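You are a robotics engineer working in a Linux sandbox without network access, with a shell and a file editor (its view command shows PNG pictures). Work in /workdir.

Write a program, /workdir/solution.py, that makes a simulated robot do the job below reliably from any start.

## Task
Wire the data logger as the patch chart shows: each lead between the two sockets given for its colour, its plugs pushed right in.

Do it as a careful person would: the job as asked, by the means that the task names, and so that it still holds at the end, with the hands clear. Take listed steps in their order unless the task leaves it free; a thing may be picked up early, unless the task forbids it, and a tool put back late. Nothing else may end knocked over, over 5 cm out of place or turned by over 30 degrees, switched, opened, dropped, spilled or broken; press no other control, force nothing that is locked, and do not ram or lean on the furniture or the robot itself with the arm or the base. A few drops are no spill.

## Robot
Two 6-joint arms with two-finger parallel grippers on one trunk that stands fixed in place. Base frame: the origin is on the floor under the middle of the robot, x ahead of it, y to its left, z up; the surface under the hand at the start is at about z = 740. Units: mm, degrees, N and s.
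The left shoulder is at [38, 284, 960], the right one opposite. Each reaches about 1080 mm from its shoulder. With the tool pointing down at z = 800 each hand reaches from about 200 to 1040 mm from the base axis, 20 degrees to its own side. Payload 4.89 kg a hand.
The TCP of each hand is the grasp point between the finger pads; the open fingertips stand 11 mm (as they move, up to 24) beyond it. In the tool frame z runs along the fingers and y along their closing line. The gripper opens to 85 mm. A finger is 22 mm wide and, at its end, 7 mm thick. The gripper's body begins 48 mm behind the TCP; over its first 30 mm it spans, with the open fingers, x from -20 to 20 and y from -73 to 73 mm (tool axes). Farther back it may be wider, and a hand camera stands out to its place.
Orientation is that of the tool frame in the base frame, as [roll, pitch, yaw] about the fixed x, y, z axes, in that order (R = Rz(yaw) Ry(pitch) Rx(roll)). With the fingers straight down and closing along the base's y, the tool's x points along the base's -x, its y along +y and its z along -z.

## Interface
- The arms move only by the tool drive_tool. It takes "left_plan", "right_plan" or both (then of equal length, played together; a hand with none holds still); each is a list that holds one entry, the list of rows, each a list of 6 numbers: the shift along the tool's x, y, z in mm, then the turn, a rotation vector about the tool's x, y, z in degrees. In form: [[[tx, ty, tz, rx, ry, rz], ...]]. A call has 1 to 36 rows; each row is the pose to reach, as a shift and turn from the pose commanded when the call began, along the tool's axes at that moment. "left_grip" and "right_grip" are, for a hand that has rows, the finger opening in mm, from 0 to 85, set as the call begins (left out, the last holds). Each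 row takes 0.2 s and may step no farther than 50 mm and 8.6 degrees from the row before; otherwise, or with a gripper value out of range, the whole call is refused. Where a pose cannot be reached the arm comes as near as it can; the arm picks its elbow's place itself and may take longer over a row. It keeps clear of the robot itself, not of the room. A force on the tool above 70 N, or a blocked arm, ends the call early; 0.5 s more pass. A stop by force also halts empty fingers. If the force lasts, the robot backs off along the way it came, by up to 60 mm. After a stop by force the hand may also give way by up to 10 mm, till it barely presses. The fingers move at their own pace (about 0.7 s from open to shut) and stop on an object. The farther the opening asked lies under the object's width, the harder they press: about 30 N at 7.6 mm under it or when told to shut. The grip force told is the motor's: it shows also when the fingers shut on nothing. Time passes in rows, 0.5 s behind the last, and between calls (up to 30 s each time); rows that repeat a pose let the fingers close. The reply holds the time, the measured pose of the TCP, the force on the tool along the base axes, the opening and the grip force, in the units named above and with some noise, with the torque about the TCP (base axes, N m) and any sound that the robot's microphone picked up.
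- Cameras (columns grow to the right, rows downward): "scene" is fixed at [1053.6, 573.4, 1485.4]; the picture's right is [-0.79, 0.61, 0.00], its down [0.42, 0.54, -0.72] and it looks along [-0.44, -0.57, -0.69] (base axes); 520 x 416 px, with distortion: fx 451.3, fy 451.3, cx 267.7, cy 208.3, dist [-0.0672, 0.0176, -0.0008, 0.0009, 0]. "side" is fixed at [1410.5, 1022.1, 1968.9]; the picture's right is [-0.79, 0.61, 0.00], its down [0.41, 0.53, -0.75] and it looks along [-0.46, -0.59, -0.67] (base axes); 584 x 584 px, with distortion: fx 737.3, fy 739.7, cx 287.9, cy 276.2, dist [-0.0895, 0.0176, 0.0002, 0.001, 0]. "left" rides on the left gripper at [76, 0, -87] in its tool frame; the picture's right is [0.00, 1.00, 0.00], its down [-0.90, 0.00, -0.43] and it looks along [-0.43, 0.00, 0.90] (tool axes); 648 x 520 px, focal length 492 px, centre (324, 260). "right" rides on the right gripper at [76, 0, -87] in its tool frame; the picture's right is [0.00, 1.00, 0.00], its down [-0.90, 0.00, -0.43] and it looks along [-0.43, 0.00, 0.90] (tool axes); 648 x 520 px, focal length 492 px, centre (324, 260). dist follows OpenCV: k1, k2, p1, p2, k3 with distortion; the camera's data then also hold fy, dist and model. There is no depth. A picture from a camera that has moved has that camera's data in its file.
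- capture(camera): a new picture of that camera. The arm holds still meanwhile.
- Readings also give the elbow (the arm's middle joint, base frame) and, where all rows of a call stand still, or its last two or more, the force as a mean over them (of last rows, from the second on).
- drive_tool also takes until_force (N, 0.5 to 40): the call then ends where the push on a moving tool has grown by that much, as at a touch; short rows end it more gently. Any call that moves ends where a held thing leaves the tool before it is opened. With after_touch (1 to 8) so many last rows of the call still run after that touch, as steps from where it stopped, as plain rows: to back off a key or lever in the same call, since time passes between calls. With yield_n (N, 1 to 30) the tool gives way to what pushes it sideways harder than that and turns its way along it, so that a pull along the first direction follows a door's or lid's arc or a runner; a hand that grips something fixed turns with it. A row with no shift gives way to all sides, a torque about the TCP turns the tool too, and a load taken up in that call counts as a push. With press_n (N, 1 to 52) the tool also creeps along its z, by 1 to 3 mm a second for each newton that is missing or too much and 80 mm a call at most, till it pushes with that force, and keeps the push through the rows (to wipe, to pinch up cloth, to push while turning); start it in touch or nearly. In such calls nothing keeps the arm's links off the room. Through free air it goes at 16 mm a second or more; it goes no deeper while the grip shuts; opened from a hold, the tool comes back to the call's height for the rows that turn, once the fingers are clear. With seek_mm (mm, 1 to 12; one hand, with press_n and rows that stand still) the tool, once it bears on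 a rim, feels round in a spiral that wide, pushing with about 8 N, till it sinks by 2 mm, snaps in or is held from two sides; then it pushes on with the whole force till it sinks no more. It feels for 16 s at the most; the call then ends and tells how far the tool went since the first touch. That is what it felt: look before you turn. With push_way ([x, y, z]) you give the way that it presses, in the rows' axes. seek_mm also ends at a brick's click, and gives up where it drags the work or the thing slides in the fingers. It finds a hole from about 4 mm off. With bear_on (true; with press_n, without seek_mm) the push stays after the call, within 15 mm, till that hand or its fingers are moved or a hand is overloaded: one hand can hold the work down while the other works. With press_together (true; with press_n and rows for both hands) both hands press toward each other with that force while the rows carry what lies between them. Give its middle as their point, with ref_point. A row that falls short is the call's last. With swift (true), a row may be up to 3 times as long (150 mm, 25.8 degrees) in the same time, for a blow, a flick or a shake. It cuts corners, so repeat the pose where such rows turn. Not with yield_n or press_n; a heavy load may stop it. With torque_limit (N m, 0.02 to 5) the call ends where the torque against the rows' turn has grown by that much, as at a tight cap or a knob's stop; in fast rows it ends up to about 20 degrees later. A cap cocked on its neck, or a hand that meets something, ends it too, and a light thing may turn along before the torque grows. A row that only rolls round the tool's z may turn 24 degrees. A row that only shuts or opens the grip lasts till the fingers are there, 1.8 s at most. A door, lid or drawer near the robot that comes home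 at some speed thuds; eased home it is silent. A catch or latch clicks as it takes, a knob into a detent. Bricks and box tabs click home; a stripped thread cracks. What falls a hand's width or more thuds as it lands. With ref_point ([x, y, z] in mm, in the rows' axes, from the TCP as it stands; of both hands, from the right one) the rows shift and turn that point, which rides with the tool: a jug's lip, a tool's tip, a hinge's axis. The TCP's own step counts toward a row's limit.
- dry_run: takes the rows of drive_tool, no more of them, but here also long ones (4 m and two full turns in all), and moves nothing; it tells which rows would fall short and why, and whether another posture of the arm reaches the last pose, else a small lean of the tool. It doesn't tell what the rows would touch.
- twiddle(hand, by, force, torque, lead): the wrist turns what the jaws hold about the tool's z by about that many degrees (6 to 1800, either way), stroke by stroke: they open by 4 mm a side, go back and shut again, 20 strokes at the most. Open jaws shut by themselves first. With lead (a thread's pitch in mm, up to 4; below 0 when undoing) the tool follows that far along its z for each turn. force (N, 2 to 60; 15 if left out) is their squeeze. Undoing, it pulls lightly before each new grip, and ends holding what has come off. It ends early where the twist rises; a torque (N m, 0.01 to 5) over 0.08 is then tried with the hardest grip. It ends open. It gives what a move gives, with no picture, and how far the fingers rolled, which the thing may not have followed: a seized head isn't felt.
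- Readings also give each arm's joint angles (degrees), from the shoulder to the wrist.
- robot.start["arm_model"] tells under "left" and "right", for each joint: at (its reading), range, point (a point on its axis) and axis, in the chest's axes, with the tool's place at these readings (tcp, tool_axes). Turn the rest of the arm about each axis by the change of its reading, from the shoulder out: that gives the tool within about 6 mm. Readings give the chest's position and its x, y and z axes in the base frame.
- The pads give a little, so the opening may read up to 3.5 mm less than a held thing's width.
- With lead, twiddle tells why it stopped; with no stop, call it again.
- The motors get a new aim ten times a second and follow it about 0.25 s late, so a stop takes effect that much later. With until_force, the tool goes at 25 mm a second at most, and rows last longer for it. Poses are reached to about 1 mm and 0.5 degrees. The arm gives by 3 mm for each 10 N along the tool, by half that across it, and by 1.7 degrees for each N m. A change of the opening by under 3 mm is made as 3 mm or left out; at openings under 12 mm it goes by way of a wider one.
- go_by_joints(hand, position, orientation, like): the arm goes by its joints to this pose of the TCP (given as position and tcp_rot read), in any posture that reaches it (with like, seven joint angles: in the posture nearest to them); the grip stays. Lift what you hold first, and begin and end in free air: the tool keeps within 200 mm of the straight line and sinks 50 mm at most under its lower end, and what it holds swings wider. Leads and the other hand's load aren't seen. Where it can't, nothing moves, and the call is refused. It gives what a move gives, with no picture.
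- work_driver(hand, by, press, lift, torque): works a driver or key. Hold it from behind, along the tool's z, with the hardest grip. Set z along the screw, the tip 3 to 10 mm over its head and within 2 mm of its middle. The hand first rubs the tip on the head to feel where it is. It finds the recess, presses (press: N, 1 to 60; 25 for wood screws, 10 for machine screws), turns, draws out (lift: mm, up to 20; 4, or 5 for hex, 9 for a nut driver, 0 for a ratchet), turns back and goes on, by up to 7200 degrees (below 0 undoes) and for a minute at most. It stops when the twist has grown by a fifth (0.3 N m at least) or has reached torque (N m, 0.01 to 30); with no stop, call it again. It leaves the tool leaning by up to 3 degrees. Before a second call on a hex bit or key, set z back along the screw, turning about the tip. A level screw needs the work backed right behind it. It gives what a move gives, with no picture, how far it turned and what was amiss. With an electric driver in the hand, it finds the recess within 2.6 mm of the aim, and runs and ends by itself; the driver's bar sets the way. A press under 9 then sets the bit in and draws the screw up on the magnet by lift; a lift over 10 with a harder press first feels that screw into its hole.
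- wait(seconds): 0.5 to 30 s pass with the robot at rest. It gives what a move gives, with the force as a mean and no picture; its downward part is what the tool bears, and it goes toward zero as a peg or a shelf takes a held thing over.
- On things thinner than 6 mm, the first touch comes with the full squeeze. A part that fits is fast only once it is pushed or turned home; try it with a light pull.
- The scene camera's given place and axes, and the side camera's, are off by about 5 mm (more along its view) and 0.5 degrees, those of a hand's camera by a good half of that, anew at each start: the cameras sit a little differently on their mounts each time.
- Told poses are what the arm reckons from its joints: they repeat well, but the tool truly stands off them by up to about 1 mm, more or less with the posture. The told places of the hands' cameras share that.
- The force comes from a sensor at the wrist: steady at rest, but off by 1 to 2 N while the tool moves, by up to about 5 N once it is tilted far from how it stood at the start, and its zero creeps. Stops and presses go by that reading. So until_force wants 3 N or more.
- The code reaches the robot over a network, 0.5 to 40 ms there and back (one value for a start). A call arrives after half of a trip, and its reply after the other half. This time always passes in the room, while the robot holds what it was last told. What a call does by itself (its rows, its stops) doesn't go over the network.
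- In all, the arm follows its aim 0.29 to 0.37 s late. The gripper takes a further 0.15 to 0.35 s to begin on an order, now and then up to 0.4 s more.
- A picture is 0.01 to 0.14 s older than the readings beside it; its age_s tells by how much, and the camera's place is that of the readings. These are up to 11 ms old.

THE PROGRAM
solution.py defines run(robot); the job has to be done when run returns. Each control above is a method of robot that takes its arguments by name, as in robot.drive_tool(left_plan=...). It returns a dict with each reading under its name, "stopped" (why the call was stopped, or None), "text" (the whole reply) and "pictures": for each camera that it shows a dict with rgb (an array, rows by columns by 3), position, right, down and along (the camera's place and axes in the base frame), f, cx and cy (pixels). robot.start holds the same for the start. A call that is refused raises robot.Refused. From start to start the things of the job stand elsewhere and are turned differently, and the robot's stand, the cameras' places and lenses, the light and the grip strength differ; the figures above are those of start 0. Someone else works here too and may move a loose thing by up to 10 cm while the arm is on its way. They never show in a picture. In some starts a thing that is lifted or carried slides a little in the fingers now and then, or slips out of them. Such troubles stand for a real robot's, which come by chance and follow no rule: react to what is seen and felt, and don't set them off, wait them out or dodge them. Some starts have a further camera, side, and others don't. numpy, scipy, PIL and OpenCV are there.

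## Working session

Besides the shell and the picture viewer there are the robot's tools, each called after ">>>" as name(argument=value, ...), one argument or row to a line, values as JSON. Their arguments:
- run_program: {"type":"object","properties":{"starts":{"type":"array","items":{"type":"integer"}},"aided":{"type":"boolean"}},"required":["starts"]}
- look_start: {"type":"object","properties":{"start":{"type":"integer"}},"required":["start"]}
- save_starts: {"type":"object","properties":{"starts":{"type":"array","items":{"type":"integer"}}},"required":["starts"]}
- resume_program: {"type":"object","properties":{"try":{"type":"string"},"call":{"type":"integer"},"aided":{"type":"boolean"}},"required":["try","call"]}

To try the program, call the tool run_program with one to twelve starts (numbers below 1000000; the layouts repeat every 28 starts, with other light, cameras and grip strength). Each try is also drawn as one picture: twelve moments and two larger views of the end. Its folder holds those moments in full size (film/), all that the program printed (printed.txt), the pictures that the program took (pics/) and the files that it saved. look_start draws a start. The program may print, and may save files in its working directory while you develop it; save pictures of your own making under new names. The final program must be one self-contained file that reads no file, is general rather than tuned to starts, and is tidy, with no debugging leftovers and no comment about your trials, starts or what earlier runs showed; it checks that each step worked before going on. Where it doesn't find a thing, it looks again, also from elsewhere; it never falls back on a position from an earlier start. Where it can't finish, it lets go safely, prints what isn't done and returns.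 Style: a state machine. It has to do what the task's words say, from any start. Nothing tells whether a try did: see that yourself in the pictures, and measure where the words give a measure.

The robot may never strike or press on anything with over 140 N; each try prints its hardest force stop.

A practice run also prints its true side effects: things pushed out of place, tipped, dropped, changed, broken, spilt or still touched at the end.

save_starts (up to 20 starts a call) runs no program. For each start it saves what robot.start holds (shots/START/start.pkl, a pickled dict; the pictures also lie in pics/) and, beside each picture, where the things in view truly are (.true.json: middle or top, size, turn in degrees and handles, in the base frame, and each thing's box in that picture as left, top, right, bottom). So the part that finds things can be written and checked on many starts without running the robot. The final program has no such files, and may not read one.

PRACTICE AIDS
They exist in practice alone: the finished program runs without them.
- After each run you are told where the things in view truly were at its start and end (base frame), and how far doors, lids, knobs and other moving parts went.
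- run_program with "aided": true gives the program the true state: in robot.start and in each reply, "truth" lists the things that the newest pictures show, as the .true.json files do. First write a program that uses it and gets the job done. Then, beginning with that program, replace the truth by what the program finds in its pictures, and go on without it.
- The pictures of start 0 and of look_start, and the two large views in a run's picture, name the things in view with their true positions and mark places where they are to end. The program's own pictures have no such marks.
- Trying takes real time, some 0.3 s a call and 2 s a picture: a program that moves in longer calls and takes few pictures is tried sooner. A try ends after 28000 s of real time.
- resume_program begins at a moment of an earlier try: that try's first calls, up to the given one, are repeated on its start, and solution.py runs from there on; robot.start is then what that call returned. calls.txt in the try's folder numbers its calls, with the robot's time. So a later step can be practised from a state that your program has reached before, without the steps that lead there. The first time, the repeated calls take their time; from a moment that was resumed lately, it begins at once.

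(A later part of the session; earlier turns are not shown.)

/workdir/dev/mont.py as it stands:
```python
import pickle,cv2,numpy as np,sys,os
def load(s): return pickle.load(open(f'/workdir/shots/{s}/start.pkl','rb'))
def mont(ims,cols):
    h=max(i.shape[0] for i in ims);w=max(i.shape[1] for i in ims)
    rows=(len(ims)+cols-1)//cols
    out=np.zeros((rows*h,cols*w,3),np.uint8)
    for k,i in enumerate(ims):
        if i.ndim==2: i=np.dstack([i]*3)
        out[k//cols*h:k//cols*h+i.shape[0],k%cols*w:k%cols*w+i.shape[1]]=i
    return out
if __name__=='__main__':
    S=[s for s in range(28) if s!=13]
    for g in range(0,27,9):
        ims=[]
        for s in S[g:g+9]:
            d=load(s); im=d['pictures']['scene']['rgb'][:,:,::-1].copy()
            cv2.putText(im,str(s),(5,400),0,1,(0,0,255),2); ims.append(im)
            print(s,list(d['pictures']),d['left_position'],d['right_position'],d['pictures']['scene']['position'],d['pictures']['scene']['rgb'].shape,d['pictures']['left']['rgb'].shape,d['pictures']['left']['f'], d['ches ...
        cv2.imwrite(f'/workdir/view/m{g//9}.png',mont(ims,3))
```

```bash
cd /workdir && cat src/h_job.py | sed -n 400,740p; cat dev/hook.py
```

```text
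        """A last look from just above tells whether the plug still lies there."""
        pick = self.pick
        self.use(pick.arm)
        hover = above(pick.pose, HOVER)
        if not self.travel(hover, pick.grasp.opening) or length(self.arm.pose.position - hover.position) > 15:
            return self.choose
        if pick.grasp.on_cord:
            return self.grip
        view = self.arm.look()
        plug = best_match(pick.plug, view, np.arange(-6, 7, 2), np.arange(-4.5, 5, 1.5), [0], [0], (0, 6), (-5, 0, 5))
        pick.plug = plug = fit_plug(plug, [view], (3, 3, 0.5, 0.1, 2, 6))
        if likeness(plug, view) < 0.42 or colour_of(plug, view) != plug.colour or turned_round(plug, view, 0.08):
            return self.choose
        return self.grip

    def grip(self):
        arm, pick, grasp = self.arm, self.pick, self.pick.grasp
        level = Plug(pick.plug.front * [1, 1, 0] + (self.row.bench + BODY_HALF) * UP,
                     level_axes(pick.plug.forward * [1, 1, 0]), pick.plug.colour)
        pose = grasp.pose(level)
        arm.move(above(pose, 40))
        landed = arm.move(pose, pace=5, until_force=6)
        if arm.pose.position[2] - pose.position[2] > 4:
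            self.retreat(above(arm.pose, HOVER))
            return self.choose
        if not landed:
            arm.move(arm.pose.shifted(0.4 * UP))
        arm.grip(0)
        narrowest, widest = (12.5, 19.0) if grasp.on_body else (1.8, 9.5)
        if not narrowest < arm.width < widest:
            return self.let_go
        self.held = arm.pose.held(pose.holding(grasp.held(level)))
        if grasp.on_body:
            view, expected = arm.look(), arm.pose.holding(self.held)
            plug = best_match(expected, view, np.arange(-5, 5.1), (-1, 0, 1), [0], [0], (0, 6), (-2, 0, 2))
            plug = fit_plug(plug, [view], (3, 1.5, 0.8, 0.1, 2.5, 2), expected)
            if cord_between_fingers(plug, view, grasp) or (pick.direct and arm.width > 15.2):
                return self.let_go
            self.held = arm.pose.held(plug)
        self.loose, self.looks = [plug for plug in self.loose if plug is not self.plug], 0
        return self.lift

    def lift(self):
        """Draws the plug out from under the cords that lie on it and raises it; what stays on the pin is tipped off."""
        arm, pick = self.arm, self.pick
        ahead = self.clutter.crossings[self.clutter.crossings > pick.grasp.along]
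        start, needed = arm.pose.shifted(1.5 * UP), PIN + 12 - ahead.min() if len(ahead) else 0.0
        back = np.clip(OUTMOST + 40 - self.row.out(self.plug.at(-BOOT_END)), 0.0, needed)
        if not self.guarded(start.shifted(-back * pick.plug.forward)):
            back = 0.0
            self.guarded(start)
        if not self.guarded(arm.pose.shifted(30 * UP)):
            return self.put_down
        self.trail = [arm.pose]
        tipped = Pose(arm.pose.position + 25 * UP, turn(pick.plug.axes[:, 1], 40) @ arm.pose.axes)
        if back < needed - 10 and self.place.fits(arm, tipped, 2 * BODY_HALF):
            self.guarded(tipped, self.trail[0])
        if not pick.direct:
            return self.shift
        return self.draw_out if self.hanging else self.carry

    def hang(self, along, out, height, way=0.0):
        return self.guarded(hanging_pose(self.place, self.arm, self.held, self.row.point(along, out, height), way))

    def draw_out(self):
        """Lifts the lead by this plug until it hangs free of the cords that it crossed."""
        colour = self.plug.colour
        self.draws[colour] += 1
        self.stirred = True
        along = np.mean([self.row.along(plug.at(-BOOT_END)) for plug in (self.plug, *self.loose_plugs(colour))])
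        if not all(self.hang(along, 170, height) for height in (200, 350, HANG_HEIGHT)):
            return self.take_back
        self.contacts = {pair for pair in self.contacts if colour not in pair}
        return self.land

    def land(self):
        """Looks for room and lowers the dangling plug there: onto its pin, then tipped outward, the cord in a bow."""
        row, colour = self.row, self.plug.colour
        second = next(socket for socket in self.empty_sockets(colour) if socket != self.socket)
        middle = SOCKET_STEPS[self.socket] + 80 * self.side
        away = 1 if middle < 400 else -1
        self.hang(middle + 240 * away, 280, HANG_HEIGHT, way=35 * away)
        self.loose = [plug for plug in self.loose if plug.colour != colour]
        takers = self.arms[::-1] if second in self.far_sockets else self.arms[:1]
        clutter = Clutter(self.arm.look(), self.plug, self.loose)
        mate = choose_landing(row, takers, clutter, self.loops_around(colour), [self.socket, second], self.side)
        self.loose.append(mate)
        along, out = row.along(mate.front), row.out(mate.front)
        side = np.sign(SOCKET_STEPS[self.socket] - along)
        path = ((0, -40, HANG_HEIGHT), (0, -40, 420), (0, -10, 370), (0, 50, 300), (30, 90, 220), (110, 70, 150))
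        if all(self.hang(along + side * aside, out + outward, height) for aside, outward, height in path):
            return self.carry
        return self.take_back

    def shift(self):
        """Takes the plug over its resting place, so that it comes down backward and lies straight."""
        over = pose_that_puts(self.held, self.rest.front + 35 * UP + 12 * self.rest.forward, self.rest.axes)
        if self.guarded(over):
            self.guarded(pose_that_puts(self.held, self.rest.front + 6 * UP, self.rest.axes))
        return self.put_down

    def put_down(self):
        """Lowers the plug onto the bench where it is."""
        plug = self.arm.pose.holding(self.held)
        front = plug.front * [1, 1, 0] + (self.row.bench + BODY_HALF + 0.5) * UP
        self.plug = Plug(front, level_axes(plug.forward * [1, 1, 0]), plug.colour)
        self.guarded(self.arm.pose.shifted(front - plug.front), pace=5, force=6)
        self.loose.insert(0, self.plug)
        self.let_go()
        self.note_plugs(self.look_at(self.plug.at(-BODY), 260, 0, 5))
        return self.choose

    def let_go(self):
        """Opens and draws back; far enough to feel a cord on the fingers, where they held more than a plug's body."""
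        arm = self.arm
        clean = self.pick.grasp.on_body and abs(arm.width - 2 * BODY_HALF) < 1.2
        arm.grip(max(self.pick.grasp.opening, arm.width + 7))
        self.retreat(above(arm.pose, HOVER))
        if not clean:
            self.rise_clear()
        return self.choose

    def rise_clear(self):
        """Goes higher than a cord could follow."""
        high = self.arm.drawn_in(self.raised(self.arm.pose, 240))
        if self.place.fits(self.arm, high, self.arm.width, spare=0.0):
            self.retreat(high)

    def retreat(self, *stations):
        """Takes the open hand away. A cord that has caught on it is given slack, and the fingers tip to shed it."""
        arm, row = self.arm, self.row
        for inward, side, pitch in ((25, 0, 5), (0, 0, -15), (15, 30, 5), (15, -30, 5), (-25, 0, 35)):
            self.snagged = not arm.move(*stations, pace=8, until_force=10)
            if not self.snagged:
                return
            position = arm.pose.position + inward * row.inward + side * row.rightward
            position[2] = max(position[2] - 25, row.bench + 45)
            slack = Pose(position, tool_axes(row.inward, pitch))
            if self.place.fits(arm, slack, arm.width):
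                arm.move(slack, pace=8, until_force=14)
            stations = [above(arm.pose, HOVER)]

    # ------------------------------------------------------------ states: putting it in

    def carry(self):
        """Goes inward before it goes along the row, which keeps the cord off the plugs that wait farther out."""
        arm, row = self.arm, self.row
        self.row_here, self.seat = row, self.place.seat(arm, self.held, self.socket)
        if self.seat is None:
            return self.take_back
        plug, over = arm.pose.holding(self.held), self.pose_at(PIN + AIM_OUT, 45)
        height = 85.0 if len(self.empty_sockets(plug.colour)) == 1 else 130.0
        inward = pose_that_puts(self.held, row.point(row.along(plug.front), min(row.out(plug.front), 110), height),
                                plug.axes)
        for station in (inward if self.place.fits(arm, inward, 2 * BODY_HALF) else self.raised(arm.pose, 100), over):
            if not self.guarded(station):
                return self.take_back
            self.trail.append(station)
        return self.aim if self.guarded(self.pose_at(PIN + AIM_OUT, AIM_UP)) else self.take_back

    def take_back(self):
        """Brings the plug back the way it came."""
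        if self.arm.width < BODY_HALF:
            return self.let_go
        self.guarded(*reversed(self.trail))
        return self.put_down

    def measure_held(self):
        """Measures the socket and the held plug in one picture; False if the plug isn't there."""
        arm = self.arm
        view, expected = arm.look(), arm.pose.holding(self.held)
        self.row_here = row_nearby(view, self.row)
        plug = best_match(expected, view, np.arange(-8, 8.1), [0], (-4, -2, 0, 2, 4), [0], (-10, 0, 10), [0])
        plug = fit_plug(plug, [view], (3, 1, 1.0, 0.1, 2.5, 1.5), expected)
        if arm.width < BODY_HALF or likeness(plug, view) < 0.35:
            return False
        self.held = arm.pose.held(plug)
        return True

    def aim(self):
        if not self.measure_held():
            return self.take_back
        self.seat = self.place.seat(self.arm, self.held, self.socket, start=(PIN + 10, 4))
        self.insertions[self.socket] = self.pick, self.held, self.seat, self.side
        return self.take_back if self.seat is None else self.enter

    def enter(self):
        """Brings the pin into the hole, and feels for the hole where the pin meets the rim."""
        arm, gate = self.arm, self.pose_at(PIN + 3)
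        arm.heard.discard("snap")
        if not arm.move(self.pose_at(PIN + 10, 4), gate, pace=6, until_force=10):
            return self.withdraw
        arm.settle(gate)
        self.idle = arm.force
        arm.move(self.pose_at(PIN - 16), pace=3, until_force=9)
        if self.gap() > PIN - 8:
            arm.move(arm.pose.shifted((self.gap() - PIN - 1.5) * self.row.inward))
            arm.drive([arm.aim] * 2, press_n=14, seek_mm=6, push_way=list(self.row.inward @ arm.aim.axes))
        return self.withdraw if self.gap() > PIN - 8 else self.push

    def withdraw(self):
        self.arm.move(self.arm.pose.shifted(min(self.gap() - PIN - 15, 0) * self.row.inward), pace=8)
        return self.take_back

    def push(self):
        """Pushes until the plug has snapped in. One that jams on the way is taken anew."""
        arm = self.arm
        arm.push(self.row.inward, self.idle, self.gap() + 5)
        if "snap" in arm.heard or arm.width < BODY_HALF + 5:
            return self.check
        plug = self.plug_in(arm.look(), self.socket)
        if plug:
            self.held = arm.pose.held(plug)
        return self.withdraw if self.gap() > JAMMED_GAP else self.check

    def check(self):
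        """Lets go and looks whether the plug stands in its socket, and how far."""
        self.arm.grip(RELEASE)
        self.retreat(*self.way_off(self.arm.pose))
        self.plug = self.plug_in(self.arm.look(), self.socket) or self.second_look(self.socket)
        if self.plug is None:
            self.place.seated.discard(self.socket)
            return self.choose
        self.stirred |= self.empty_sockets(self.plug.colour) == [self.socket]
        self.place.seated.add(self.socket)
        self.setbacks[self.plug.colour] = 0
        return self.judge()

    def way_off(self, pose):
        """The stations by which the open fingers leave a plug in its socket."""
        forward, _, up = self.seat.T
        return pose.shifted(14 * up - 4 * forward), pose.shifted(45 * up - 35 * forward)

    def second_look(self, socket):
        for way in (0, 30, -30):
            plug = self.plug_in(self.look_at(self.row.sockets[socket] - 20 * self.row.inward, 190, way, 18), socket)
            if plug:
                return plug
        return None

    def judge(self):
        """The next state, now that the plug has been seen in its socket."""
        pushes = self.pushes[self.socket]
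        self.loose_fits.discard(self.socket)
        if self.row_here.out(self.plug.front) < HOME_GAP + 0.2 * min(pushes, 3):
            return self.choose
        self.loose_fits.add(self.socket)
        self.pushes[self.socket] += 1
        if pushes == 3 and self.can_unplug(self.socket):
            return self.unplug
        return self.reseat if pushes < 7 else self.choose

    def reseat(self):
        """Takes a plug that isn't right in by its boot, so that the fingers push on the back of its body."""
        plug = Plug(self.plug.front, level_axes(self.row.inward), self.plug.colour)
        gap = self.row_here.out(plug.front)
        for arm, pitch in itertools.product(self.arms, (30, 22, 40, 15)):
            axes = tool_axes(plug.forward, pitch)
            self.held = Pose(plug.at(-BODY - 2) - UP - axes @ [11, 0, fingertip(RELEASE)], axes).held(plug)
            self.seat = self.place.seat(arm, self.held, self.socket, gap, start=(gap + 20, 40))
            if self.seat is not None:
                break
        else:
            return self.choose
        self.use(arm)
        pose = self.pose_at(gap)
        self.travel(above(pose, HOVER), RELEASE)
        if not arm.move(pose, pace=5, until_force=8):
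            return self.check
        self.idle = arm.force
        arm.grip(0)
        arm.heard.discard("snap")
        return self.push

    def unplug(self):
        """Pulls a plug out again: one that won't go home, or one whose mate can't be got at, to lift the lead free."""
        socket, colour = self.socket, self.wiring[self.socket]
        self.pulls[socket] += 1
        self.pick, self.held, self.seat, self.side = self.insertions[socket]
        self.use(self.pick.arm)
        arm, self.plug = self.arm, self.second_look(socket)
        if self.plug is None:
            self.place.seated.discard(socket)
            return self.choose
        pose = self.pose_at(self.row_here.out(self.plug.front))
        near, far = self.way_off(pose)
        self.travel(far, RELEASE)
        if not arm.move(near, pose, pace=5, until_force=8):
            return self.check
        arm.grip(0)
        arm.move(pose.shifted(-(PIN + 15) * self.row.inward), pace=3)
        arm.heard.discard("pop")
        arm.move(self.pose_at(PIN + AIM_OUT, AIM_UP), pace=10, until_force=14)
        if not self.measure_held():
            return self.check
        self.place.seated.discard(socket)
        self.searches[colour] = self.setbacks[colour] = 0
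        self.trail = [pose_that_puts(self.held, self.row.point(SOCKET_STEPS[socket], 90, 45),
                                     level_axes(self.row.inward))]
        return self.draw_out if len(self.empty_sockets(colour)) == 2 else self.carry

    # ------------------------------------------------------------ states: the end

    def inspect(self):
        """Looks at every socket, at the end and when a plug was heard to pop out; what has come loose is done again."""
        self.arm.heard.discard("pop")
        self.inspections += not self.open_leads()
        if self.inspections > 5:
            return self.finish
        self.use(self.arms[0])
        for group in np.array_split(np.arange(len(SOCKET_STEPS)), 4):
            view = self.look_at(self.row.sockets[group].mean(axis=0) - 20 * self.row.inward, 220, 0, 18)
            for socket in sorted(self.place.seated.intersection(group)):
                self.socket, self.plug = socket, self.plug_in(view, socket)
                if self.plug is None or self.row_here.out(self.plug.front) > HOME_GAP:
                    self.plug = self.second_look(socket)
                if self.plug is None:
                    self.place.seated.discard(socket)
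                    return self.choose
                state = self.judge()
                if state != self.choose:
                    return state
        return self.choose if self.open_leads() else self.finish

    def finish(self):
        self.park(self.arm)
        if not self.wiring:
            print("Not done: the boxes or the chart could not be made out, so no lead is plugged in.")
        for socket, colour in sorted(self.wiring.items()):
            if socket not in self.place.seated:
                print(f"Not done: socket {socket + 1} from the left lacks its {colour} plug.")
            elif socket in self.loose_fits:
                print(f"Not done: the {colour} plug in socket {socket + 1} from the left isn't right in.")


def run(robot):
    job = Job(robot)
    state = job.find_boxes
    while state:
        state = state()


# ---- development hook
import pickle, time as _time
np.set_printoptions(precision=1, suppress=True, linewidth=200)
_LOG = open("log.txt", "w"); _SNAP = []; _G = dict(truth=None, t=0, n=0)
def _log(*a): print(*a, file=_LOG, flush=True)
_KNOWN = ("time", "left_", "right_", "chest", "left joints", "right joints")
class _Spy:
    def __init__(s, r): s._r = r; s.start = r.start; s.Refused = r.Refused
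    def __getattr__(s, name):
        f = getattr(s._r, name)
        def g(**k):
            try: o = f(**k)
            except s.Refused as e: _G["refused"] = _G.get("refused", 0) + 1; _log("REFUSED", e); raise
            _G["n"] += 1
            if name == "capture":
                _G["truth"] = o.get("truth"); _log(f"   #{_G['n']} capture")
            else:
                _G["t"] = o["time"]; h = "left" if "left_plan" in k else "right"
                extra = [l[:150].replace("the force on the tool changed by as much as was asked", "TOUCH").split("; the commanded")[0] for l in o["text"].splitlines() if not l.startswith(_KNOWN) and not l.startswith("truth")]
                _log(f"   #{_G['n']} t{o['time']} {h[0]} rows{len(k.get(h+'_plan',[[]])[0])}", {a: b for a, b in k.items() if "plan" not in a and a != "push_way"} or "", o[h + "_position"], "f", o[h + "_wrist_force"], "w", o[h + "_gripper_width"], o[h + "_gripper_force"], *extra)
            return o
        return g
_move = Arm.move
def _checked_move(self, *st, **k):
    ok = _move(self, *st, **k)
    e, a = length(self.pose.position - st[-1].position), angle_between(self.pose.axes, st[-1].axes)
    if ok and (e > 3 or a > 2): _log(f"      SHORT by {e:.1f} mm {a:.1f} deg")
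    return ok
Arm.move = _checked_move
def _true(plug):
    T = _G["truth"]
    if not T or plug is None: return ""
    T = T["things"] if isinstance(T, dict) else T
    T = [t for t in T if t["name"] == f"{plug.colour} plug"]
    if not T: return ""
    t = min(T, key=lambda t: length(np.array(t["centre"]) - plug.at(-5)))
    e = (plug.at(-5) - np.array(t["centre"])) @ level_axes(plug.forward)
    return f"ERR {e} yaw {wrap(heading(plug.forward) - t['yaw'] - 90):.1f} tilt est {np.degrees(np.arcsin(plug.forward[2])):.1f} true {90 - t['tilt']} at {t['centre']}"
def _p(p): return p and (p.front, p.axes, p.colour)
def _w(j, p): return f"{p.colour}({j.row.along(p.front):.0f},{j.row.out(p.front):.0f},{wrap(heading(p.forward) - j.row.yaw):.0f})"
def run(robot):
    job = Job(_Spy(robot)); state = job.find_boxes; t0 = _time.time(); trace = []; picks = 0
    while state:
        name = state.__name__; c0 = _time.process_time()
        _log(f"[{name}] t={_G['t']}")
        state = state()
        j = job
        if name == "read_wiring" and j.wiring: _log(j.row, j.arm.mount, "".join(j.wiring[i][0] for i in sorted(j.wiring)))
        if name in ("read_wiring", "search", "put_down", "survey", "land") and j.wiring: _log("   loose", *[_w(j, p) for p in j.loose], "contacts", ["/".join(p) for p in j.contacts], j.far_sockets)
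        if name == "choose":
            if state == j.study: _log("=== socket", j.socket, j.plug.colour, "aside" if j.socket is None else "seat"); trace.append(f"\n#{_G['n']} {'~' if j.socket is None else j.socket} {_w(j, j.plug)}:")
        else: trace.append("rest" if name == "find_rest" else name[:4])
        if name in ("study", "find_rest") and state == j.approach:
            if j.pick.direct: j.rest = j.pick.plug
            g = j.pick.grasp; picks += 1
            _log("  ", j.arm.name, g, "direct", j.pick.direct, "crossings", j.clutter.crossings, _w(j, j.plug), "rest", _w(j, j.rest), _true(j.plug))
            trace.append(f"{j.pick.arm.name[0]}({g.along:.0f},{g.pitch},{g.yaw},{g.roll:.0f},{g.lift}){'' if j.pick.direct else '>' + _w(j, j.rest)[len(j.plug.colour):]}")
        if name == "approach": _log("  ", j.pick.plug.front, _true(j.pick.plug))
        if name == "survey": trace.append("".join(l[0] if l != "grey" else "G" for l in j.open_leads()))
        if name == "land": trace.append(_w(j, j.loose[-1]))
        if name == "grip": trace.append(f"{j.arm.width}")
        if name in ("grip", "aim") and j.held is not None and state in (j.lift, j.enter): _log("   held", j.held.front, j.held.forward * 57.3, _true(j.arm.pose.holding(j.held)), "rowshift", j.row_here and j.row_here.first - j.row.first)
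        if name in ("enter", "push"): _log(f"   gap {j.gap():.1f}")
        if name == "check" and j.plug: _log(f"   seen gap {j.row_here.out(j.plug.front):.1f}", _true(j.plug), j.row_here.first - j.row.first); trace.append(f"{j.row_here.out(j.plug.front):.1f}")
        _SNAP.append(dict(state=name, n=_G["n"], socket=j.socket, arm=j.arm.name, mount=j.arm.mount, width=j.arm.width, pose=(j.arm.pose.position, j.arm.pose.axes), row=j.row and (j.row.first, j.row.yaw), card=j.place.card and (j.place.card.origin, j.place.card.axes), row_here=j.row_here and j.row_here.first,
                          plug=_p(j.plug), held=_p(j.held), pick=j.pick and _p(j.pick.plug), rest=_p(j.rest), loose=[_p(p) for p in j.loose], truth=_G["truth"], seated=j.place and set(j.place.seated)))
        pickle.dump(_SNAP, open("snap.pkl", "wb")); open("trace.txt", "w").write(" ".join(trace) + "\n")
        if _G["t"] > 3600 and state == j.choose: state = j.finish
    print("leant", open("log.txt").read().count("leant"), "refused", _G.get("refused", 0), "seated", job.place and len(job.place.seated), "picks", picks, "sim", _G["t"], "real", round(_time.time() - t0))
```

```bash
cd /workdir && cat src/f_arm.py
```

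```text
# ---------------------------------------------------------------- the arms

@dataclass
class Pose:
    """The TCP and the tool's axes. Both may be stacks."""
    position: np.ndarray
    axes: np.ndarray

    def shifted(self, step):
        return Pose(self.position + step, self.axes)

    def place(self, points):
        """Points given in the tool's axes, in the base frame."""
        return self.position[..., None, :] + points @ np.swapaxes(self.axes, -1, -2)

    def pick(self, index):
        return Pose(self.position[index], self.axes[index])

    def steps_to(self, other, pace):
        """Poses on the straight way to another one, each a row's step from the last."""
        swing = Rotation.from_matrix(self.axes.T @ other.axes).as_rotvec()
        count = int(max(length(other.position - self.position) / pace, np.degrees(length(swing)) / 7)) + 1
        return [Pose(self.position + share * (other.position - self.position),
                     self.axes @ Rotation.from_rotvec(share * swing).as_matrix())
                for share in np.arange(1, count + 1) / count]

    def held(self, plug):
        """A plug in the tool's axes."""
        return Plug((plug.front - self.position) @ self.axes, self.axes.T @ plug.axes, plug.colour)

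    def holding(self, held):
        """A held plug in the base frame."""
        return Plug(self.position + self.axes @ held.front, self.axes @ held.axes, held.colour)


def pose_that_puts(held, front, axes):
    """The pose that brings a held plug's front and axes there."""
    tool = axes @ held.axes.T
    return Pose(front - tool @ held.front, tool)


def viewing_pose(target, distance, way, tilt):
    """The pose whose camera looks at the target, along the heading `way` and tilted from straight down."""
    axes = tool_axes(direction(way), tilt + CAMERA_TILT)
    return Pose(target - axes @ (distance * CAMERA_AXES[:, 2] + CAMERA_PLACE), axes)


@dataclass
class Posture:
    """An arm's joints from the elbow to the hand, its spare reach, and the turn and lean of its last joint."""
    joints: np.ndarray
    spare: np.ndarray
    twist: np.ndarray
    lean: np.ndarray


class Arm:
    def __init__(self, robot, name, place):
        self.robot, self.name, self.place, self.side = robot, name, place, 1 if name == "left" else -1
        self.shoulder = np.array(robot.start["chest position"]) + SHOULDER * [1, self.side, 1]
        self.mount, self.calibrated, self.stopped, self.heard = np.zeros(6), False, "", set()
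        self.read(robot.start)
        self.aim = self.pose

    def read(self, reply):
        axes = Rotation.from_euler("xyz", reply[f"{self.name}_tcp_rot"], degrees=True).as_matrix()
        self.pose = Pose(np.array(reply[f"{self.name}_position"], float), axes)
        self.width = reply[f"{self.name}_gripper_width"]
        self.force = np.array(reply[f"{self.name}_wrist_force"], float)

    def posture(self, pose):
        along = pose.axes[..., 2]
        hand = pose.position - TOOL_LENGTH * along
        flat = (hand - self.shoulder) * [1, 1, 0]
        offset = np.arcsin(np.minimum(WRIST_OFFSET / np.linalg.norm(flat, axis=-1, keepdims=True), 1.0))
        ahead = unit(flat) * np.cos(offset) + self.side * np.cross(UP, unit(flat)) * np.sin(offset)
        aside = np.cross(UP, ahead)
        link = unit(np.cross(along, aside))
        wrist = hand - WRIST_LINK * link + self.side * WRIST_OFFSET * aside
        span = np.linalg.norm(wrist - self.shoulder, axis=-1, keepdims=True)
        near = np.minimum((UPPER_ARM ** 2 + span ** 2 - FOREARM ** 2) / (2 * span), UPPER_ARM)
        line = unit(wrist - self.shoulder)
        elbow = self.shoulder + near * line + np.sqrt(UPPER_ARM ** 2 - near ** 2) * np.cross(line, aside)
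        joints = np.stack([elbow, wrist, hand - WRIST_LINK * link, hand], axis=-2)
        twist = np.degrees(np.arctan2((link * pose.axes[..., 1]).sum(-1), -(link * pose.axes[..., 0]).sum(-1)))
        return Posture(joints, UPPER_ARM + FOREARM - span[..., 0], twist, np.abs((along * aside).sum(-1)))

    def reaches(self, pose, spare=5.0):
        posture = self.posture(pose)
        return ((posture.spare > spare) & (posture.spare < 580) & (np.abs(posture.twist) < 168)
                & (posture.lean < 0.99) & (posture.joints[..., 2].min(axis=-1) > BENCH_Z + 85))

    def drive(self, poses, grip=None, **options):
        """Plays poses as rows; False if the call was stopped. Afterwards the arm is taken to be at its aim."""
        rows = [[*((pose.position - self.aim.position) @ self.aim.axes),
                 *Rotation.from_matrix(self.aim.axes.T @ pose.axes).as_rotvec(degrees=True)] for pose in poses]
        options[f"{self.name}_plan"] = [np.round(rows, 3).tolist()]
        if grip is not None:
            options[f"{self.name}_grip"] = float(grip)
        try:
            reply = self.robot.drive_tool(**options)
        except self.robot.Refused:
            self.stopped = "refused"
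            return False
        self.read(reply)
        self.aim, self.stopped = self.pose, reply["stopped"] or ""
        self.heard |= {sound for sound in ("snap", "pop") if sound in reply["text"]}
        return not self.stopped

    def line(self, start, end, pace):
        """Poses between two poses, turning the way that keeps the last joint off its stop."""
        swing = self.posture(start).twist - self.posture(end).twist
        if abs(swing) > 120:
            middle = Pose((start.position + end.position) / 2, turn(UP, swing / 2) @ start.axes)
            return self.line(start, middle, pace) + self.line(middle, end, pace)
        return start.steps_to(end, pace)

    def drawn_in(self, pose):
        """The pose, or the nearest one within reach."""
        posture = self.posture(pose)
        return pose.shifted(max(2.0 - posture.spare, 0.0) * unit(self.shoulder - posture.joints[1]))

    def cleared(self, pose, room):
        """The pose, or one farther out and nearer the robot that leaves the links this much room."""
        for _ in range(10):
            pose = self.drawn_in(pose)
            lack = room - self.place.room(self, pose)
            if lack < 2:
                break
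            pose = pose.shifted(lack * (self.place.row.rightward - self.place.row.inward))
        return pose

    def path(self, start, end, pace):
        """Rows between two poses, bent where they would be out of reach or swing near the boxes or the chart."""
        ends = [(pose.axes, self.place.room(self, pose)) for pose in (start, end)]
        poses = [self.cleared(pose, min(40.0, *(room + angle_between(axes, pose.axes) / 2 for axes, room in ends)))
                 for pose in self.line(start, end, pace)]
        return [row for before, pose in zip((start, *poses), poses) for row in before.steps_to(pose, 45.0)]

    def move(self, *stations, pace=40.0, **options):
        """Goes from station to station; False if it was stopped on the way."""
        rows = [row for start, end in zip((self.aim, *stations), stations) for row in self.path(start, end, pace)]
        while rows:
            count = next((index for index, row in enumerate(rows)
                          if index == 34 or angle_between(self.aim.axes, row.axes) > 120), len(rows))
            part, rows = rows[:count], rows[count:]
            if not self.drive(part + part[-1:], **options):
                return False
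            if rows:
                rows = self.path(self.aim, rows[0], pace) + rows[1:]
        return True

    def push(self, way, idle, travel):
        """Pushes step by step to the stop behind a snap, or as hard and far as is safe; `idle` is the force at rest.

        The arm gives unevenly, which would bind a pin in its hole, so each step takes out the sideways force.
        """
        aim, start, load = self.aim, self.pose, idle - self.force
        for _ in range(18):
            before, enough = self.pose, FIRM_PUSH if "snap" in self.heard else HARDEST_PUSH
            step = np.clip(0.2 * (HARDEST_PUSH + 6 - load @ way), 0.0, 4.0)
            aim = aim.shifted(step * way - 0.25 * (load - (load @ way) * way))
            if not self.drive([aim] * 2):
                break
            self.aim, load = aim, idle - self.force
            advance, total = (self.pose.position - [before.position, start.position]) @ way
            if advance < 0.2 + 0.25 * step and load @ way > enough or total > travel:
                break
        self.move(self.pose)

    def settle(self, pose):
        """Takes out what a move has left of its way."""
        for _ in range(2):
            if length(self.pose.position - pose.position) > 0.7 or angle_between(self.pose.axes, pose.axes) > 0.6:
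                self.move(pose)

    def grip(self, opening):
        self.drive([self.aim] * 4, grip=opening)

    def look(self):
        return View(self.robot.capture(camera=self.name)["pictures"][self.name], self.mount, self.width)
```

```bash
cd /workdir && cat runs/023_start132/trace.txt | cut -c1-200; echo; grep -c reseat runs/023_*/log.txt
```

```text
find read surv ybrgpoG 
#19 ~ blue(209,111,10): stud rest l(-21,30,0,0,1.3)>(213,150,0) appr grip 13.9 lift shif put_ 
#38 ~ green(114,168,2): stud rest 
#42 1 yellow(76,50,-0): stud rest l(-21,50,30,0,1.3)>(170,203,35) appr grip 13.9 lift shif put_ 
#61 1 yellow(128,51,-0): stud rest l(-21,40,0,0,1.3)>(136,75,35) appr grip 13.9 lift shif put_ 
#80 1 yellow(141,68,11): stud rest l(-12,30,0,0,1.3)>(138,75,35) appr grip 13.9 lift shif put_ 
#99 1 yellow(144,66,9): stud rest l(-21,40,0,0,1.3)>(139,75,35) appr grip 13.9 lift shif put_ 
#118 1 yellow(144,66,11): stud rest l(-21,22,0,0,1.3)>(140,75,35) appr grip 13.9 lift shif put_ 
#137 4 yellow(198,174,2): stud l(-21,30,0,0,5.0) appr grip 14.4 lift draw land yellow(154,100,0) carr aim ente push chec -0.0 surv ybgrpoG 
#181 ~ green(138,106,35): stud rest 
#185 1 yellow(103,97,51): stud rest l(16,30,0,0,1.3)>(110,123,35) appr grip 6.5 lift shif put_ 
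#204 1 yellow(100,125,60): stud rest l(-12,30,-15,0,1.3)>(133,155,35) appr grip 13.9 lift shif put_ 
#223 1 yellow(110,173,86): stud rest l(-21,30,-30,0,1.3)>(131,155,35) appr grip 13.9 lift shif put_ 
#242 1 yellow(117,167,80): stud rest l(-12,40,-30,0,1.3)>(129,155,35) appr grip 13.9 lift shif put_ 
#261 1 yellow(120,162,77): stud rest l(-21,30,-30,0,1.3)>(164,203,35) appr grip 13.9 lift shif put_ unpl draw land yellow(130,145,0) carr aim ente push chec -0.1 surv ybgrpoG 
#325 1 yellow(66,158,48): stud rest 
#327 1 yellow(66,158,48): stud rest l(-12,50,-45,14,5.0)>(70,119,65) appr grip 0.0 let_ 
#339 1 yellow(66,157,48): stud rest l(-60,30,0,0,0.2)>(115,123,35) appr grip 2.9 lift shif put_ 
#358 1 yellow(113,124,44): stud rest l(16,30,0,0,1.3)>(229,135,15) appr grip 6.5 lift shif put_ 
#377 ~ blue(197,151,16): stud rest 
#381 1 yellow(206,141,48): stud 
#383 ~ red(296,63,8): stud rest l(-21,30,0,0,1.3)>(324,182,0) appr grip 13.9 lift shif put_ 
#402 ~ yellow(205,142,50): stud rest l(-25,30,0,14,1.3)>(253,215,15) appr grip 13.9 lift shif put_ 
#421 3 blue(193,152,17): stud rest l(23,8,0,0,1.3)>(137,187,35) appr grip 6.5 lift shif put_ 
#440 3 blue(136,187,37): stud l(-21,30,0,0,1.3) appr grip 13.9 lift draw land blue(246,115,0) carr aim ente push chec 0.0 surv bgrpoGy 
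#484 ~ yellow(228,136,4): stud rest l(16,8,0,0,1.3)>(189,230,0) appr grip 6.5 lift shif put_ 
#503 6 blue(258,288,-110): stud rest l(16,8,0,0,1.3)>(237,103,-15) appr grip 6.5 lift shif put_ 
#522 6 blue(240,100,-22): stud l(-21,30,0,0,1.3) appr grip 13.9 lift carr aim ente push chec -0.2 surv grpoGy 
#555 2 green(51,174,57): stud l(-21,30,0,0,1.3) appr grip 13.9 lift draw land green(220,115,0) carr aim ente push chec -0.2 surv grpoGy 
#600 7 green(238,136,-35): stud l(-21,30,0,0,5.0) appr grip 13.9 lift carr aim ente push chec -0.5 surv rpoGy 
#635 ~ yellow(200,172,-28): stud rest l(-21,22,0,0,1.3)>(235,203,-35) appr grip 13.9 lift shif put_ 
#654 5 red(312,172,15): stud l(-21,30,0,0,1.3) appr grip 13.9 lift draw land red(324,130,0) carr aim ente push chec 0.0 surv rpoGy 
#700 0 red(346,115,-35): stud r(-21,22,0,0,1.3) appr grip 13.9 lift carr aim ente push chec -0.2 surv poGy 
#746 ~ orange(528,62,6): stud rest l(-21,30,0,0,1.3)>(555,151,15) appr grip 13.9 lift shif put_ 
#765 11 purple(460,89,1): stud l(-21,30,0,0,1.3) appr grip 13.9 lift carr aim ente push chec 0.0 
#794 10 purple(408,89,3): stud l(-21,30,0,0,1.3) appr grip 13.9 lift carr aim ente push chec -0.1 surv oGy 
#826 12 orange(579,59,9): stud l(-21,30,0,0,1.3) appr grip 13.9 lift draw land orange(373,115,0) carr aim ente push chec -0.1 surv oGy 
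#867 8 orange(379,124,45): stud l(-21,30,0,0,1.3) appr grip 13.9 lift carr aim ente push chec 1.2 rese push chec -0.1 surv Gy 
#914 9 grey(626,147,8): stud l(-21,30,0,0,1.3) appr grip 13.9 lift carr aim ente push chec -0.0 
#942 13 grey(674,139,9): stud l(-21,30,0,0,1.3) appr grip 13.9 lift carr aim ente push chec -0.5 surv y unpl draw take put_ surv y 
#994 4 yellow(201,75,16): stud l(-21,30,30,0,1.3) appr grip 13.9 let_ 
#1004 4 yellow(200,75,11): stud l(-21,30,15,0,1.3) appr grip 14.4 lift carr take put_ 
#1021 4 yellow(186,73,36): stud 
#1023 1 yellow(208,188,6): stud 
#1025 4 yellow(189,71,38): stud rest l(16,20,0,0,1.3)>(102,219,35) appr grip 6.5 lift shif put_ 
#1046 4 yellow(205,184,-3): stud l(-21,22,0,0,5.0) appr grip 14.9 lift carr aim ente push chec -0.2 
#1075 1 yellow(141,155,43): stud sear 
#1079 1 yellow(153,153,55): stud rest l(-21,30,0,0,5.0)>(304,135,-15) appr grip 17.5 lift shif put_ 
#1098 1 yellow(277,131,4): stud r(-21,30,-15,0,1.3) appr grip 19.7 let_ 
#1110 1 yellow(277,130,4): stud rest l(-50,20,0,0,0.2)>(331,134,0) appr grip 6.7 lift shif put_ 
#1130 1 yellow(289,157,3): stud r(-21,30,0,0,5.0) appr grip 14.4 lift carr aim ente push chec -0.1 insp fini

runs/023_start104/log.txt:0
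runs/023_start132/log.txt:1
runs/023_start153/log.txt:1
runs/023_start59/log.txt:0
runs/023_start64/log.txt:0
runs/023_start65/log.txt:0
runs/023_start66/log.txt:0
runs/023_start68/log.txt:0
runs/023_start88/log.txt:0
runs/023_start91/log.txt:0
```

```bash
cd /workdir && for s in 88 91 132 153; do echo == $s; grep "seen gap" runs/023_start$s/log.txt | awk '{printf "%s ", $3}'; echo; done; grep -A14 "^\[push\]" runs/023_start88/log.txt | cut -c1-170 | head -90
```

```text
== 88
-0.0 -0.4 -0.0 -0.3 -0.4 -0.5 -0.2 -0.2 -0.4 -0.5 -0.1 -0.5 -0.5 -0.7 
== 91
-0.0 -1.0 -0.4 -0.1 -0.3 -1.8 -0.3 -0.3 -0.1 -0.1 -0.2 0.0 -0.3 -0.0 
== 132
-0.0 -0.1 0.0 -0.2 -0.2 -0.5 0.0 -0.2 0.0 -0.1 -0.1 1.2 -0.1 -0.0 -0.5 -0.2 -0.1 
== 153
-0.2 -0.1 -0.1 -0.5 -0.3 -1.3 -0.3 1.9 -0.6 -0.3 -0.2 -0.1 -0.1 -0.1 -0.2 
[push] t=138.4
   #74 t139.4 l rows2  [825.9, -147.5, 791.4] f [-2.6, 8.0, -2.3] w 14.0 44.7
   #75 t140.5 l rows2  [826.2, -148.6, 791.7] f [-3.3, 15.3, -1.9] w 14.0 45.1
   #76 t141.5 l rows2  [825.8, -150.2, 792.0] f [-3.0, 21.8, -0.7] w 14.0 44.5
   #77 t142.5 l rows2  [826.2, -155.3, 791.9] f [-1.1, 18.5, -0.5] w 14.0 44.6
   #78 t143.5 l rows2  [826.2, -159.0, 791.9] f [-1.6, 20.1, -0.9] w 14.0 44.6
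   #79 t144.5 l rows2  [826.1, -160.9, 791.9] f [-3.7, 25.4, -0.8] w 14.0 44.3 heard: snap
   #80 t145.6 l rows2  [826.2, -161.1, 792.1] f [-6.4, 34.1, 0.6] w 14.0 45.0
   #81 t146.6 l rows2  [826.1, -161.2, 792.3] f [-1.1, 5.1, -4.5] w 14.0 45.0
   gap -0.3
[check] t=146.6
   #82 t148.8 l rows4 {'left_grip': 21.0} [826.1, -161.2, 792.4] f [-0.7, 1.0, -1.4] w 20.8 0.0
   #83 t152.0 l rows9 {'until_force': 10} [825.6, -127.2, 838.2] f [-0.6, 0.4, -2.2] w 20.8 0.1
   #84 capture
   seen gap -0.0  [-0.3 -0.3 -0. ]
--
[push] t=237.7
   #130 t238.7 r rows2  [975.2, -150.0, 789.3] f [2.6, 10.3, -0.7] w 14.0 44.5
   #131 t239.7 r rows2  [975.2, -150.1, 789.6] f [-0.5, 17.1, -1.2] w 14.0 45.3
   #132 t240.7 r rows2  [975.0, -150.2, 789.8] f [-0.3, 24.6, -1.3] w 14.0 45.1
   #133 t241.8 r rows2  [974.8, -150.5, 790.0] f [3.0, 32.5, -2.3] w 14.0 45.1
   #134 t242.8 r rows2  [975.5, -161.6, 789.5] f [-4.6, 16.7, 0.2] w 14.0 44.9 heard: snap
   #135 t243.8 r rows2  [975.3, -161.7, 789.7] f [0.2, 26.3, -1.2] w 14.0 44.4
   #136 t244.8 r rows2  [975.3, -161.7, 789.7] f [2.5, 2.4, -0.2] w 14.0 45.0
   gap 1.0
[check] t=244.8
   #137 t247.1 r rows4 {'right_grip': 21.0} [975.3, -161.6, 789.7] f [-1.0, 0.4, -0.8] w 20.8 0.2
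   #138 t250.2 r rows9 {'until_force': 10} [952.5, -127.1, 828.3] f [-1.2, 0.3, -0.9] w 20.8 0.1
   #139 capture
   seen gap -0.4  [0. 0. 0.]
[choose] t=250.2
--
[push] t=369.2
   #177 t370.2 l rows2  [894.5, -153.5, 792.0] f [-4.6, 11.3, -1.5] w 14.0 45.1
   #178 t371.2 l rows2  [894.2, -155.9, 791.8] f [-2.9, 14.4, 0.4] w 14.0 44.7
   #179 t372.3 l rows2  [894.2, -159.1, 792.1] f [-1.8, 15.4, -1.8] w 14.0 44.4
   #180 t373.3 l rows2  [894.0, -161.8, 792.0] f [-3.8, 19.3, -1.3] w 14.0 45.1 heard: snap
   #181 t374.3 l rows2  [894.1, -162.0, 792.0] f [-8.2, 30.1, -1.4] w 14.0 45.0
   #182 t375.3 l rows2  [894.1, -162.0, 792.0] f [-1.1, 1.7, -1.9] w 14.0 44.5
   gap -0.1
[check] t=375.3
   #183 t377.1 l rows4 {'left_grip': 21.0} [894.1, -162.0, 792.0] f [-0.8, 0.8, -1.3] w 20.8 0.0
   #184 t380.3 l rows9 {'until_force': 10} [877.5, -126.4, 833.9] f [-0.8, 0.1, -1.5] w 20.8 0.0
   #185 capture
   seen gap -0.0  [0. 0. 0.]
[choose] t=380.3
[survey] t=380.3
--
[push] t=464.8
   #228 t465.8 l rows2  [741.9, -149.4, 794.5] f [-0.9, 7.5, -0.1] w 14.0 44.7
   #229 t466.8 l rows2  [742.2, -150.4, 794.5] f [-2.6, 15.5, -0.2] w 14.0 44.8
   #230 t467.9 l rows2  [741.7, -151.5, 794.4] f [-1.5, 20.2, -1.1] w 14.0 44.7
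   #231 t468.9 l rows2  [741.8, -156.4, 794.1] f [1.3, 18.7, -1.8] w 14.0 45.1
   #232 t469.9 l rows2  [741.7, -160.6, 794.1] f [-1.2, 18.3, -1.1] w 14.0 45.1
   #233 t470.9 l rows2  [741.8, -162.4, 794.0] f [-2.7, 26.8, -1.4] w 14.0 44.8 heard: snap
   #234 t471.9 l rows2  [741.9, -162.7, 794.0] f [-2.8, 34.8, -1.7] w 14.0 44.7
   #235 t472.9 l rows2  [741.8, -162.7, 794.0] f [-1.8, 9.1, -0.3] w 14.0 44.8
   gap -0.1
[check] t=472.9
   #236 t475.2 l rows4 {'left_grip': 21.0} [741.8, -162.6, 794.0] f [-0.5, 0.5, -0.8] w 20.8 0.1
   #237 t478.3 l rows9 {'until_force': 10} [742.2, -130.2, 839.1] f [-0.3, 0.2, -0.4] w 20.8 0.1
   #238 capture
   seen gap -0.3  [0. 0. 0.]
--
[push] t=524.1
   #261 t525.1 l rows2  [784.3, -146.2, 792.3] f [-2.4, 5.6, -0.8] w 14.0 44.6
   #262 t526.1 l rows2  [784.3, -148.7, 792.6] f [-3.3, 8.1, -0.6] w 14.0 45.6
   #263 t527.1 l rows2  [784.2, -149.8, 792.7] f [-1.7, 13.7, -0.5] w 14.0 44.5
   #264 t528.2 l rows2  [784.5, -151.3, 793.1] f [-4.0, 21.1, -0.4] w 14.0 44.8
   #265 t529.2 l rows2  [784.2, -157.0, 793.1] f [-0.7, 16.8, -2.7] w 14.0 44.6
   #266 t530.2 l rows2  [784.0, -161.3, 792.7] f [-0.5, 17.4, 0.0] w 14.0 44.5 heard: snap
   #267 t531.2 l rows2  [784.0, -161.3, 792.8] f [-0.9, 25.8, -1.1] w 14.0 44.3
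   #268 t532.2 l rows2  [784.1, -161.5, 792.8] f [-4.8, 35.5, -0.4] w 14.0 44.4
   #269 t533.3 l rows2  [783.9, -161.5, 792.8] f [2.3, -3.3, -3.0] w 14.0 44.3
   gap -0.1
[check] t=533.3
   #270 t535.5 l rows4 {'left_grip': 21.0} [783.9, -161.5, 792.8] f [-0.4, 1.0, -1.2] w 20.8 0.0
   #271 t538.7 l rows9 {'until_force': 10} [784.3, -124.7, 837.6] f [-0.7, 0.2, -1.7] w 20.8 0.1
   #272 capture
--
[push] t=596.0
   #293 t597.0 r rows2  [1016.1, -151.8, 789.1] f [-0.6, 7.2, -0.1] w 14.0 44.9
   #294 t598.1 r rows2  [1015.6, -152.0, 789.4] f [1.9, 15.7, -0.4] w 14.0 44.7
   #295 t599.1 r rows2  [1016.0, -156.6, 789.2] f [-2.2, 14.1, 1.0] w 14.0 44.7
   #296 t600.1 r rows2  [1015.7, -160.4, 789.5] f [0.8, 16.5, -1.3] w 14.0 45.0
   #297 t601.1 r rows2  [1016.0, -163.0, 789.3] f [-3.0, 18.8, -0.2] w 14.0 44.6 heard: snap
   #298 t602.1 r rows2  [1015.8, -163.1, 789.3] f [5.7, 27.9, -0.4] w 14.0 44.7
   #299 t603.2 r rows2  [1015.9, -163.1, 789.3] f [-0.7, 2.3, 0.0] w 14.0 45.0
   gap 1.4
[check] t=603.2
```

```bash
cd /workdir && cat dev/t_41.py dev/ed.py dev/lib.py | head -90; cat runs/023_start104/trace.txt | cut -c1-170 | grep -v "chec" ; echo; cat runs/023_start153/trace.txt | cut -c1-170 | grep -v "chec"
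```

```text
exec(open('/workdir/dev/lib.py').read())
class R:
    def __init__(s,n): s.start=pickle.load(open(f'/workdir/shots/{n}/start.pkl','rb'))
arms=[Arm(R(41),'left',Workplace()),Arm(R(41),'right',Workplace())]
def place_of(run):
    S=snaps(run); s=[s for s in S if s['state']=='read_wiring'][0]
    v=runview(run,5,s); ch=find_chart(v)
    place=Workplace(Row(*s['row'])); place.card=Card(v,ch[0]); return place
if __name__=='__main__':
  for run in ['020_start41','020_start32','020_start35','020_start48','018_start4','018_start7','018_start20','020_start53','020_start54','020_start28']:
    place=place_of(run); c=place.card; row=place.row
    cor=[c.origin+c.axes@(np.array(p)*CHART_UNITS) for p in ((-0.64,-1.85,0),(1.55,-1.85,0),(-0.64,8.7,0),(1.55,8.7,0))]
    print(run,row.first,'corners',*[f"({row.along(p):.0f},{row.out(p):.0f},{p[2]:.0f})" for p in cor])
    a=arms[1]
    for p in (30,22,15,8):
        held=Grasp(-21,p).held(Plug(np.zeros(3),np.eye(3)))
        rolls=np.arange(-20,56,2.0); axes=level_axes(row.inward)@Rotation.from_euler('x',rolls[:,None],degrees=True).as_matrix()
        pose=pose_that_puts(held,row.sockets[0],axes)
        print('   ',p,place.seat(a,held,0) is not None,'spare',a.posture(pose).spare[::4].round(),'room',place.room(a,pose)[::4].round())
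def sub(f,a,b,n=1):
    f='/workdir/src/'+f+'.py' if '/' not in f else f
    s=open(f).read(); assert s.count(a)==n,(f,a,s.count(a)); open(f,'w').write(s.replace(a,b))
def between(f,a,b,new):
    """replaces from the start of a up to (not including) b"""
    f='/workdir/src/'+f+'.py'
    s=open(f).read(); assert s.count(a)==1,(a,s.count(a)); i=s.index(a); j=s.index(b,i) if b else len(s); open(f,'w').write(s[:i]+new+s[j:])
import glob,pickle,time,json,sys
sys.path.insert(0,'/workdir/dev')
from mont import mont,load
for _f in sorted(glob.glob('/workdir/src/*.py')): exec(compile(open(_f).read(),_f,'exec'))
np.set_printoptions(precision=2,suppress=True,linewidth=200)
def bgr(v): return np.clip(v.rgb[:,:,::-1],0,255).astype(np.uint8).copy()
def truth(s): return [t for t in json.load(open(f'/workdir/shots/{s}/pics/000_scene.true.json'))['things'] if 'plug' in t['name']]
def survey(s):
    f,y,m=pickle.load(open('/workdir/dev/cal006.pkl','rb'))[s]
    return Row(f,y),[View(p,m) for p in pickle.load(open(f'/workdir/runs/006_start{s}/pics.pkl','rb'))]
def draw(im,plug,view,col=(255,0,255),text=None,k=1):
    px,n=outline(plug,view)
    for p in px: cv2.circle(im,tuple(np.round((p+0.5)*k-0.5).astype(int)),1,col,-1)
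    if text: cv2.putText(im,text,tuple((view.project(plug.at(-50))*k).astype(int)),0,0.45,(0,0,0),3);cv2.putText(im,text,tuple((view.project(plug.at(-50))*k).astype(int)),0,0.45,(255,255,255),1)
def show(ims,cols,name='a'): cv2.imwrite(f'/workdir/view/{name}.png',mont(ims,cols))
import os,re
def runview(run,n,snap):
    """the picture of call n (or the last one before)"""
    caps=[int(x) for x in re.findall(r'#(\d+) capture',open(f'/workdir/runs/{run}/log.txt').read())]
    files=sorted((f for f in glob.glob(f'/workdir/runs/{run}/pics/*.png') if not os.path.basename(f).startswith('000')),key=lambda f:int(os.path.basename(f).split('_')[0]))
    files=files[len(files)-len(caps):] if len(files)>len(caps) else files
    f=[files[sum(c<=n for c in caps)-1]]
    p=json.load(open(f[0][:-4]+'.json'));p['rgb']=cv2.imread(f[0])[:,:,::-1]
    return View(p,snap['mount'],snap.get('vwidth',snap['width']))
def snaps(run): return pickle.load(open(f'/workdir/runs/{run}/snap.pkl','rb'))
def label(im,text,y=16,col=(0,255,255)):
    cv2.putText(im,text,(4,y),0,0.5,(0,0,0),3);cv2.putText(im,text,(4,y),0,0.5,col,1);return im
find read surv ybprgoG 
#19 ~ blue(209,111,9): stud rest l(-21,30,0,0,1.3)>(213,150,0) appr grip 14.1 lift shif put_ 
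#38 ~ green(114,168,3): stud rest 
#42 1 yellow(76,50,-0): stud rest l(-21,50,30,0,1.3)>(172,70,0) appr grip 14.1 lift shif put_ 
#61 1 yellow(127,51,5): stud rest l(-21,30,15,0,1.3)>(104,75,35) appr grip 14.1 lift shif put_ 
#80 1 yellow(109,63,17): stud rest l(-12,30,15,0,1.3)>(173,203,35) appr grip 14.1 lift shif put_ 
#99 1 yellow(171,202,35): stud rest l(16,8,0,0,1.3)>(195,75,35) appr grip 6.5 lift shif put_ 
#118 ~ blue(197,153,18): stud rest 
#122 ~ green(92,137,54): stud rest 
#126 1 yellow(195,74,36): stud rest l(-12,30,0,0,1.3)>(123,75,35) appr grip 14.1 lift shif put_ 
#145 1 yellow(121,73,40): stud rest l(-12,30,0,0,1.3)>(115,75,35) appr grip 14.1 lift shif put_ 
#164 1 yellow(115,73,39): stud rest l(-21,40,0,0,1.3)>(116,75,35) appr grip 14.1 lift shif put_ 
#183 1 yellow(118,71,33): stud rest l(-21,22,0,0,1.3)>(133,107,35) appr grip 14.1 lift shif put_ 
#202 1 yellow(135,105,36): stud rest l(-21,30,0,0,1.3)>(111,75,35) appr grip 14.1 lift shif put_ 
#221 1 yellow(110,75,37): stud rest l(-12,30,0,0,1.3)>(233,135,15) appr grip 14.1 lift shif put_ 
#240 1 yellow(226,131,9): stud rest l(23,8,0,0,1.3)>(207,71,15) appr grip 6.5 lift shif put_ 
#259 1 yellow(207,71,15): stud rest l(16,20,0,0,1.3)>(200,71,15) appr grip 6.5 lift shif put_ 
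#314 4 yellow(247,67,-22): stud rest l(-21,15,15,14,1.3)>(215,103,15) appr grip 14.8 lift shif put_ 
#335 ~ green(71,118,33): stud 
#370 ~ red(296,63,8): stud rest l(-21,30,0,0,1.3)>(317,151,15) appr grip 14.1 lift shif put_ 
#510 7 green(274,107,-0): stud l(-21,30,0,0,5.0) appr grip 21.3 
#630 ~ orange(528,62,5): stud rest l(-21,30,0,0,1.3)>(556,151,15) appr grip 14.1 lift shif put_ 

find read surv byrgpoG 
#19 ~ red(283,107,5): stud rest l(-21,30,0,0,1.3)>(293,150,0) appr grip 14.0 lift shif put_ 
#38 ~ yellow(163,158,10): stud rest l(-21,30,0,0,5.0)>(136,183,15) appr grip 14.0 lift shif put_ 
#57 ~ yellow(214,146,9): stud rest 
#107 3 blue(141,111,37): stud rest l(23,20,0,0,1.3)>(223,103,15) appr grip 6.4 lift shif put_ 
#158 ~ green(34,100,25): stud rest l(-21,50,15,0,1.3)>(70,203,35) appr grip 14.0 lift shif put_ 
#177 4 yellow(166,116,39): stud rest l(-120,8,0,0,0.2)>(167,155,35) appr grip 2.8 lift shif put_ 
#195 4 yellow(208,139,11): stud rest l(-12,40,0,0,1.3)>(206,215,15) appr grip 14.0 lift shif put_ 
#215 4 yellow(205,148,13): stud rest l(16,8,0,0,1.3)>(235,219,35) appr grip 6.4 lift shif put_ 
#233 1 yellow(140,174,24): stud rest l(-21,30,0,0,1.3)>(127,123,35) appr grip 14.0 lift shif put_ 
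#252 4 yellow(214,154,8): stud sear 
#256 4 yellow(215,154,8): stud sear 
#260 4 yellow(214,154,7): stud rest l(-50,20,0,0,0.2)>(179,231,15) appr grip 3.2 lift shif put_ 
#306 1 yellow(149,177,-6): stud 
#308 1 yellow(92,119,52): stud rest l(-21,30,0,0,1.3)>(172,71,15) appr grip 14.0 lift shif put_ 
#557 ~ orange(525,46,-1): stud rest l(-21,30,0,0,1.3)>(549,166,0) appr grip 14.0 lift shif put_ 
#576 ~ orange(508,132,29): stud rest l(-21,30,0,0,1.3)>(561,139,35) appr grip 14.0 lift shif put_ 
```

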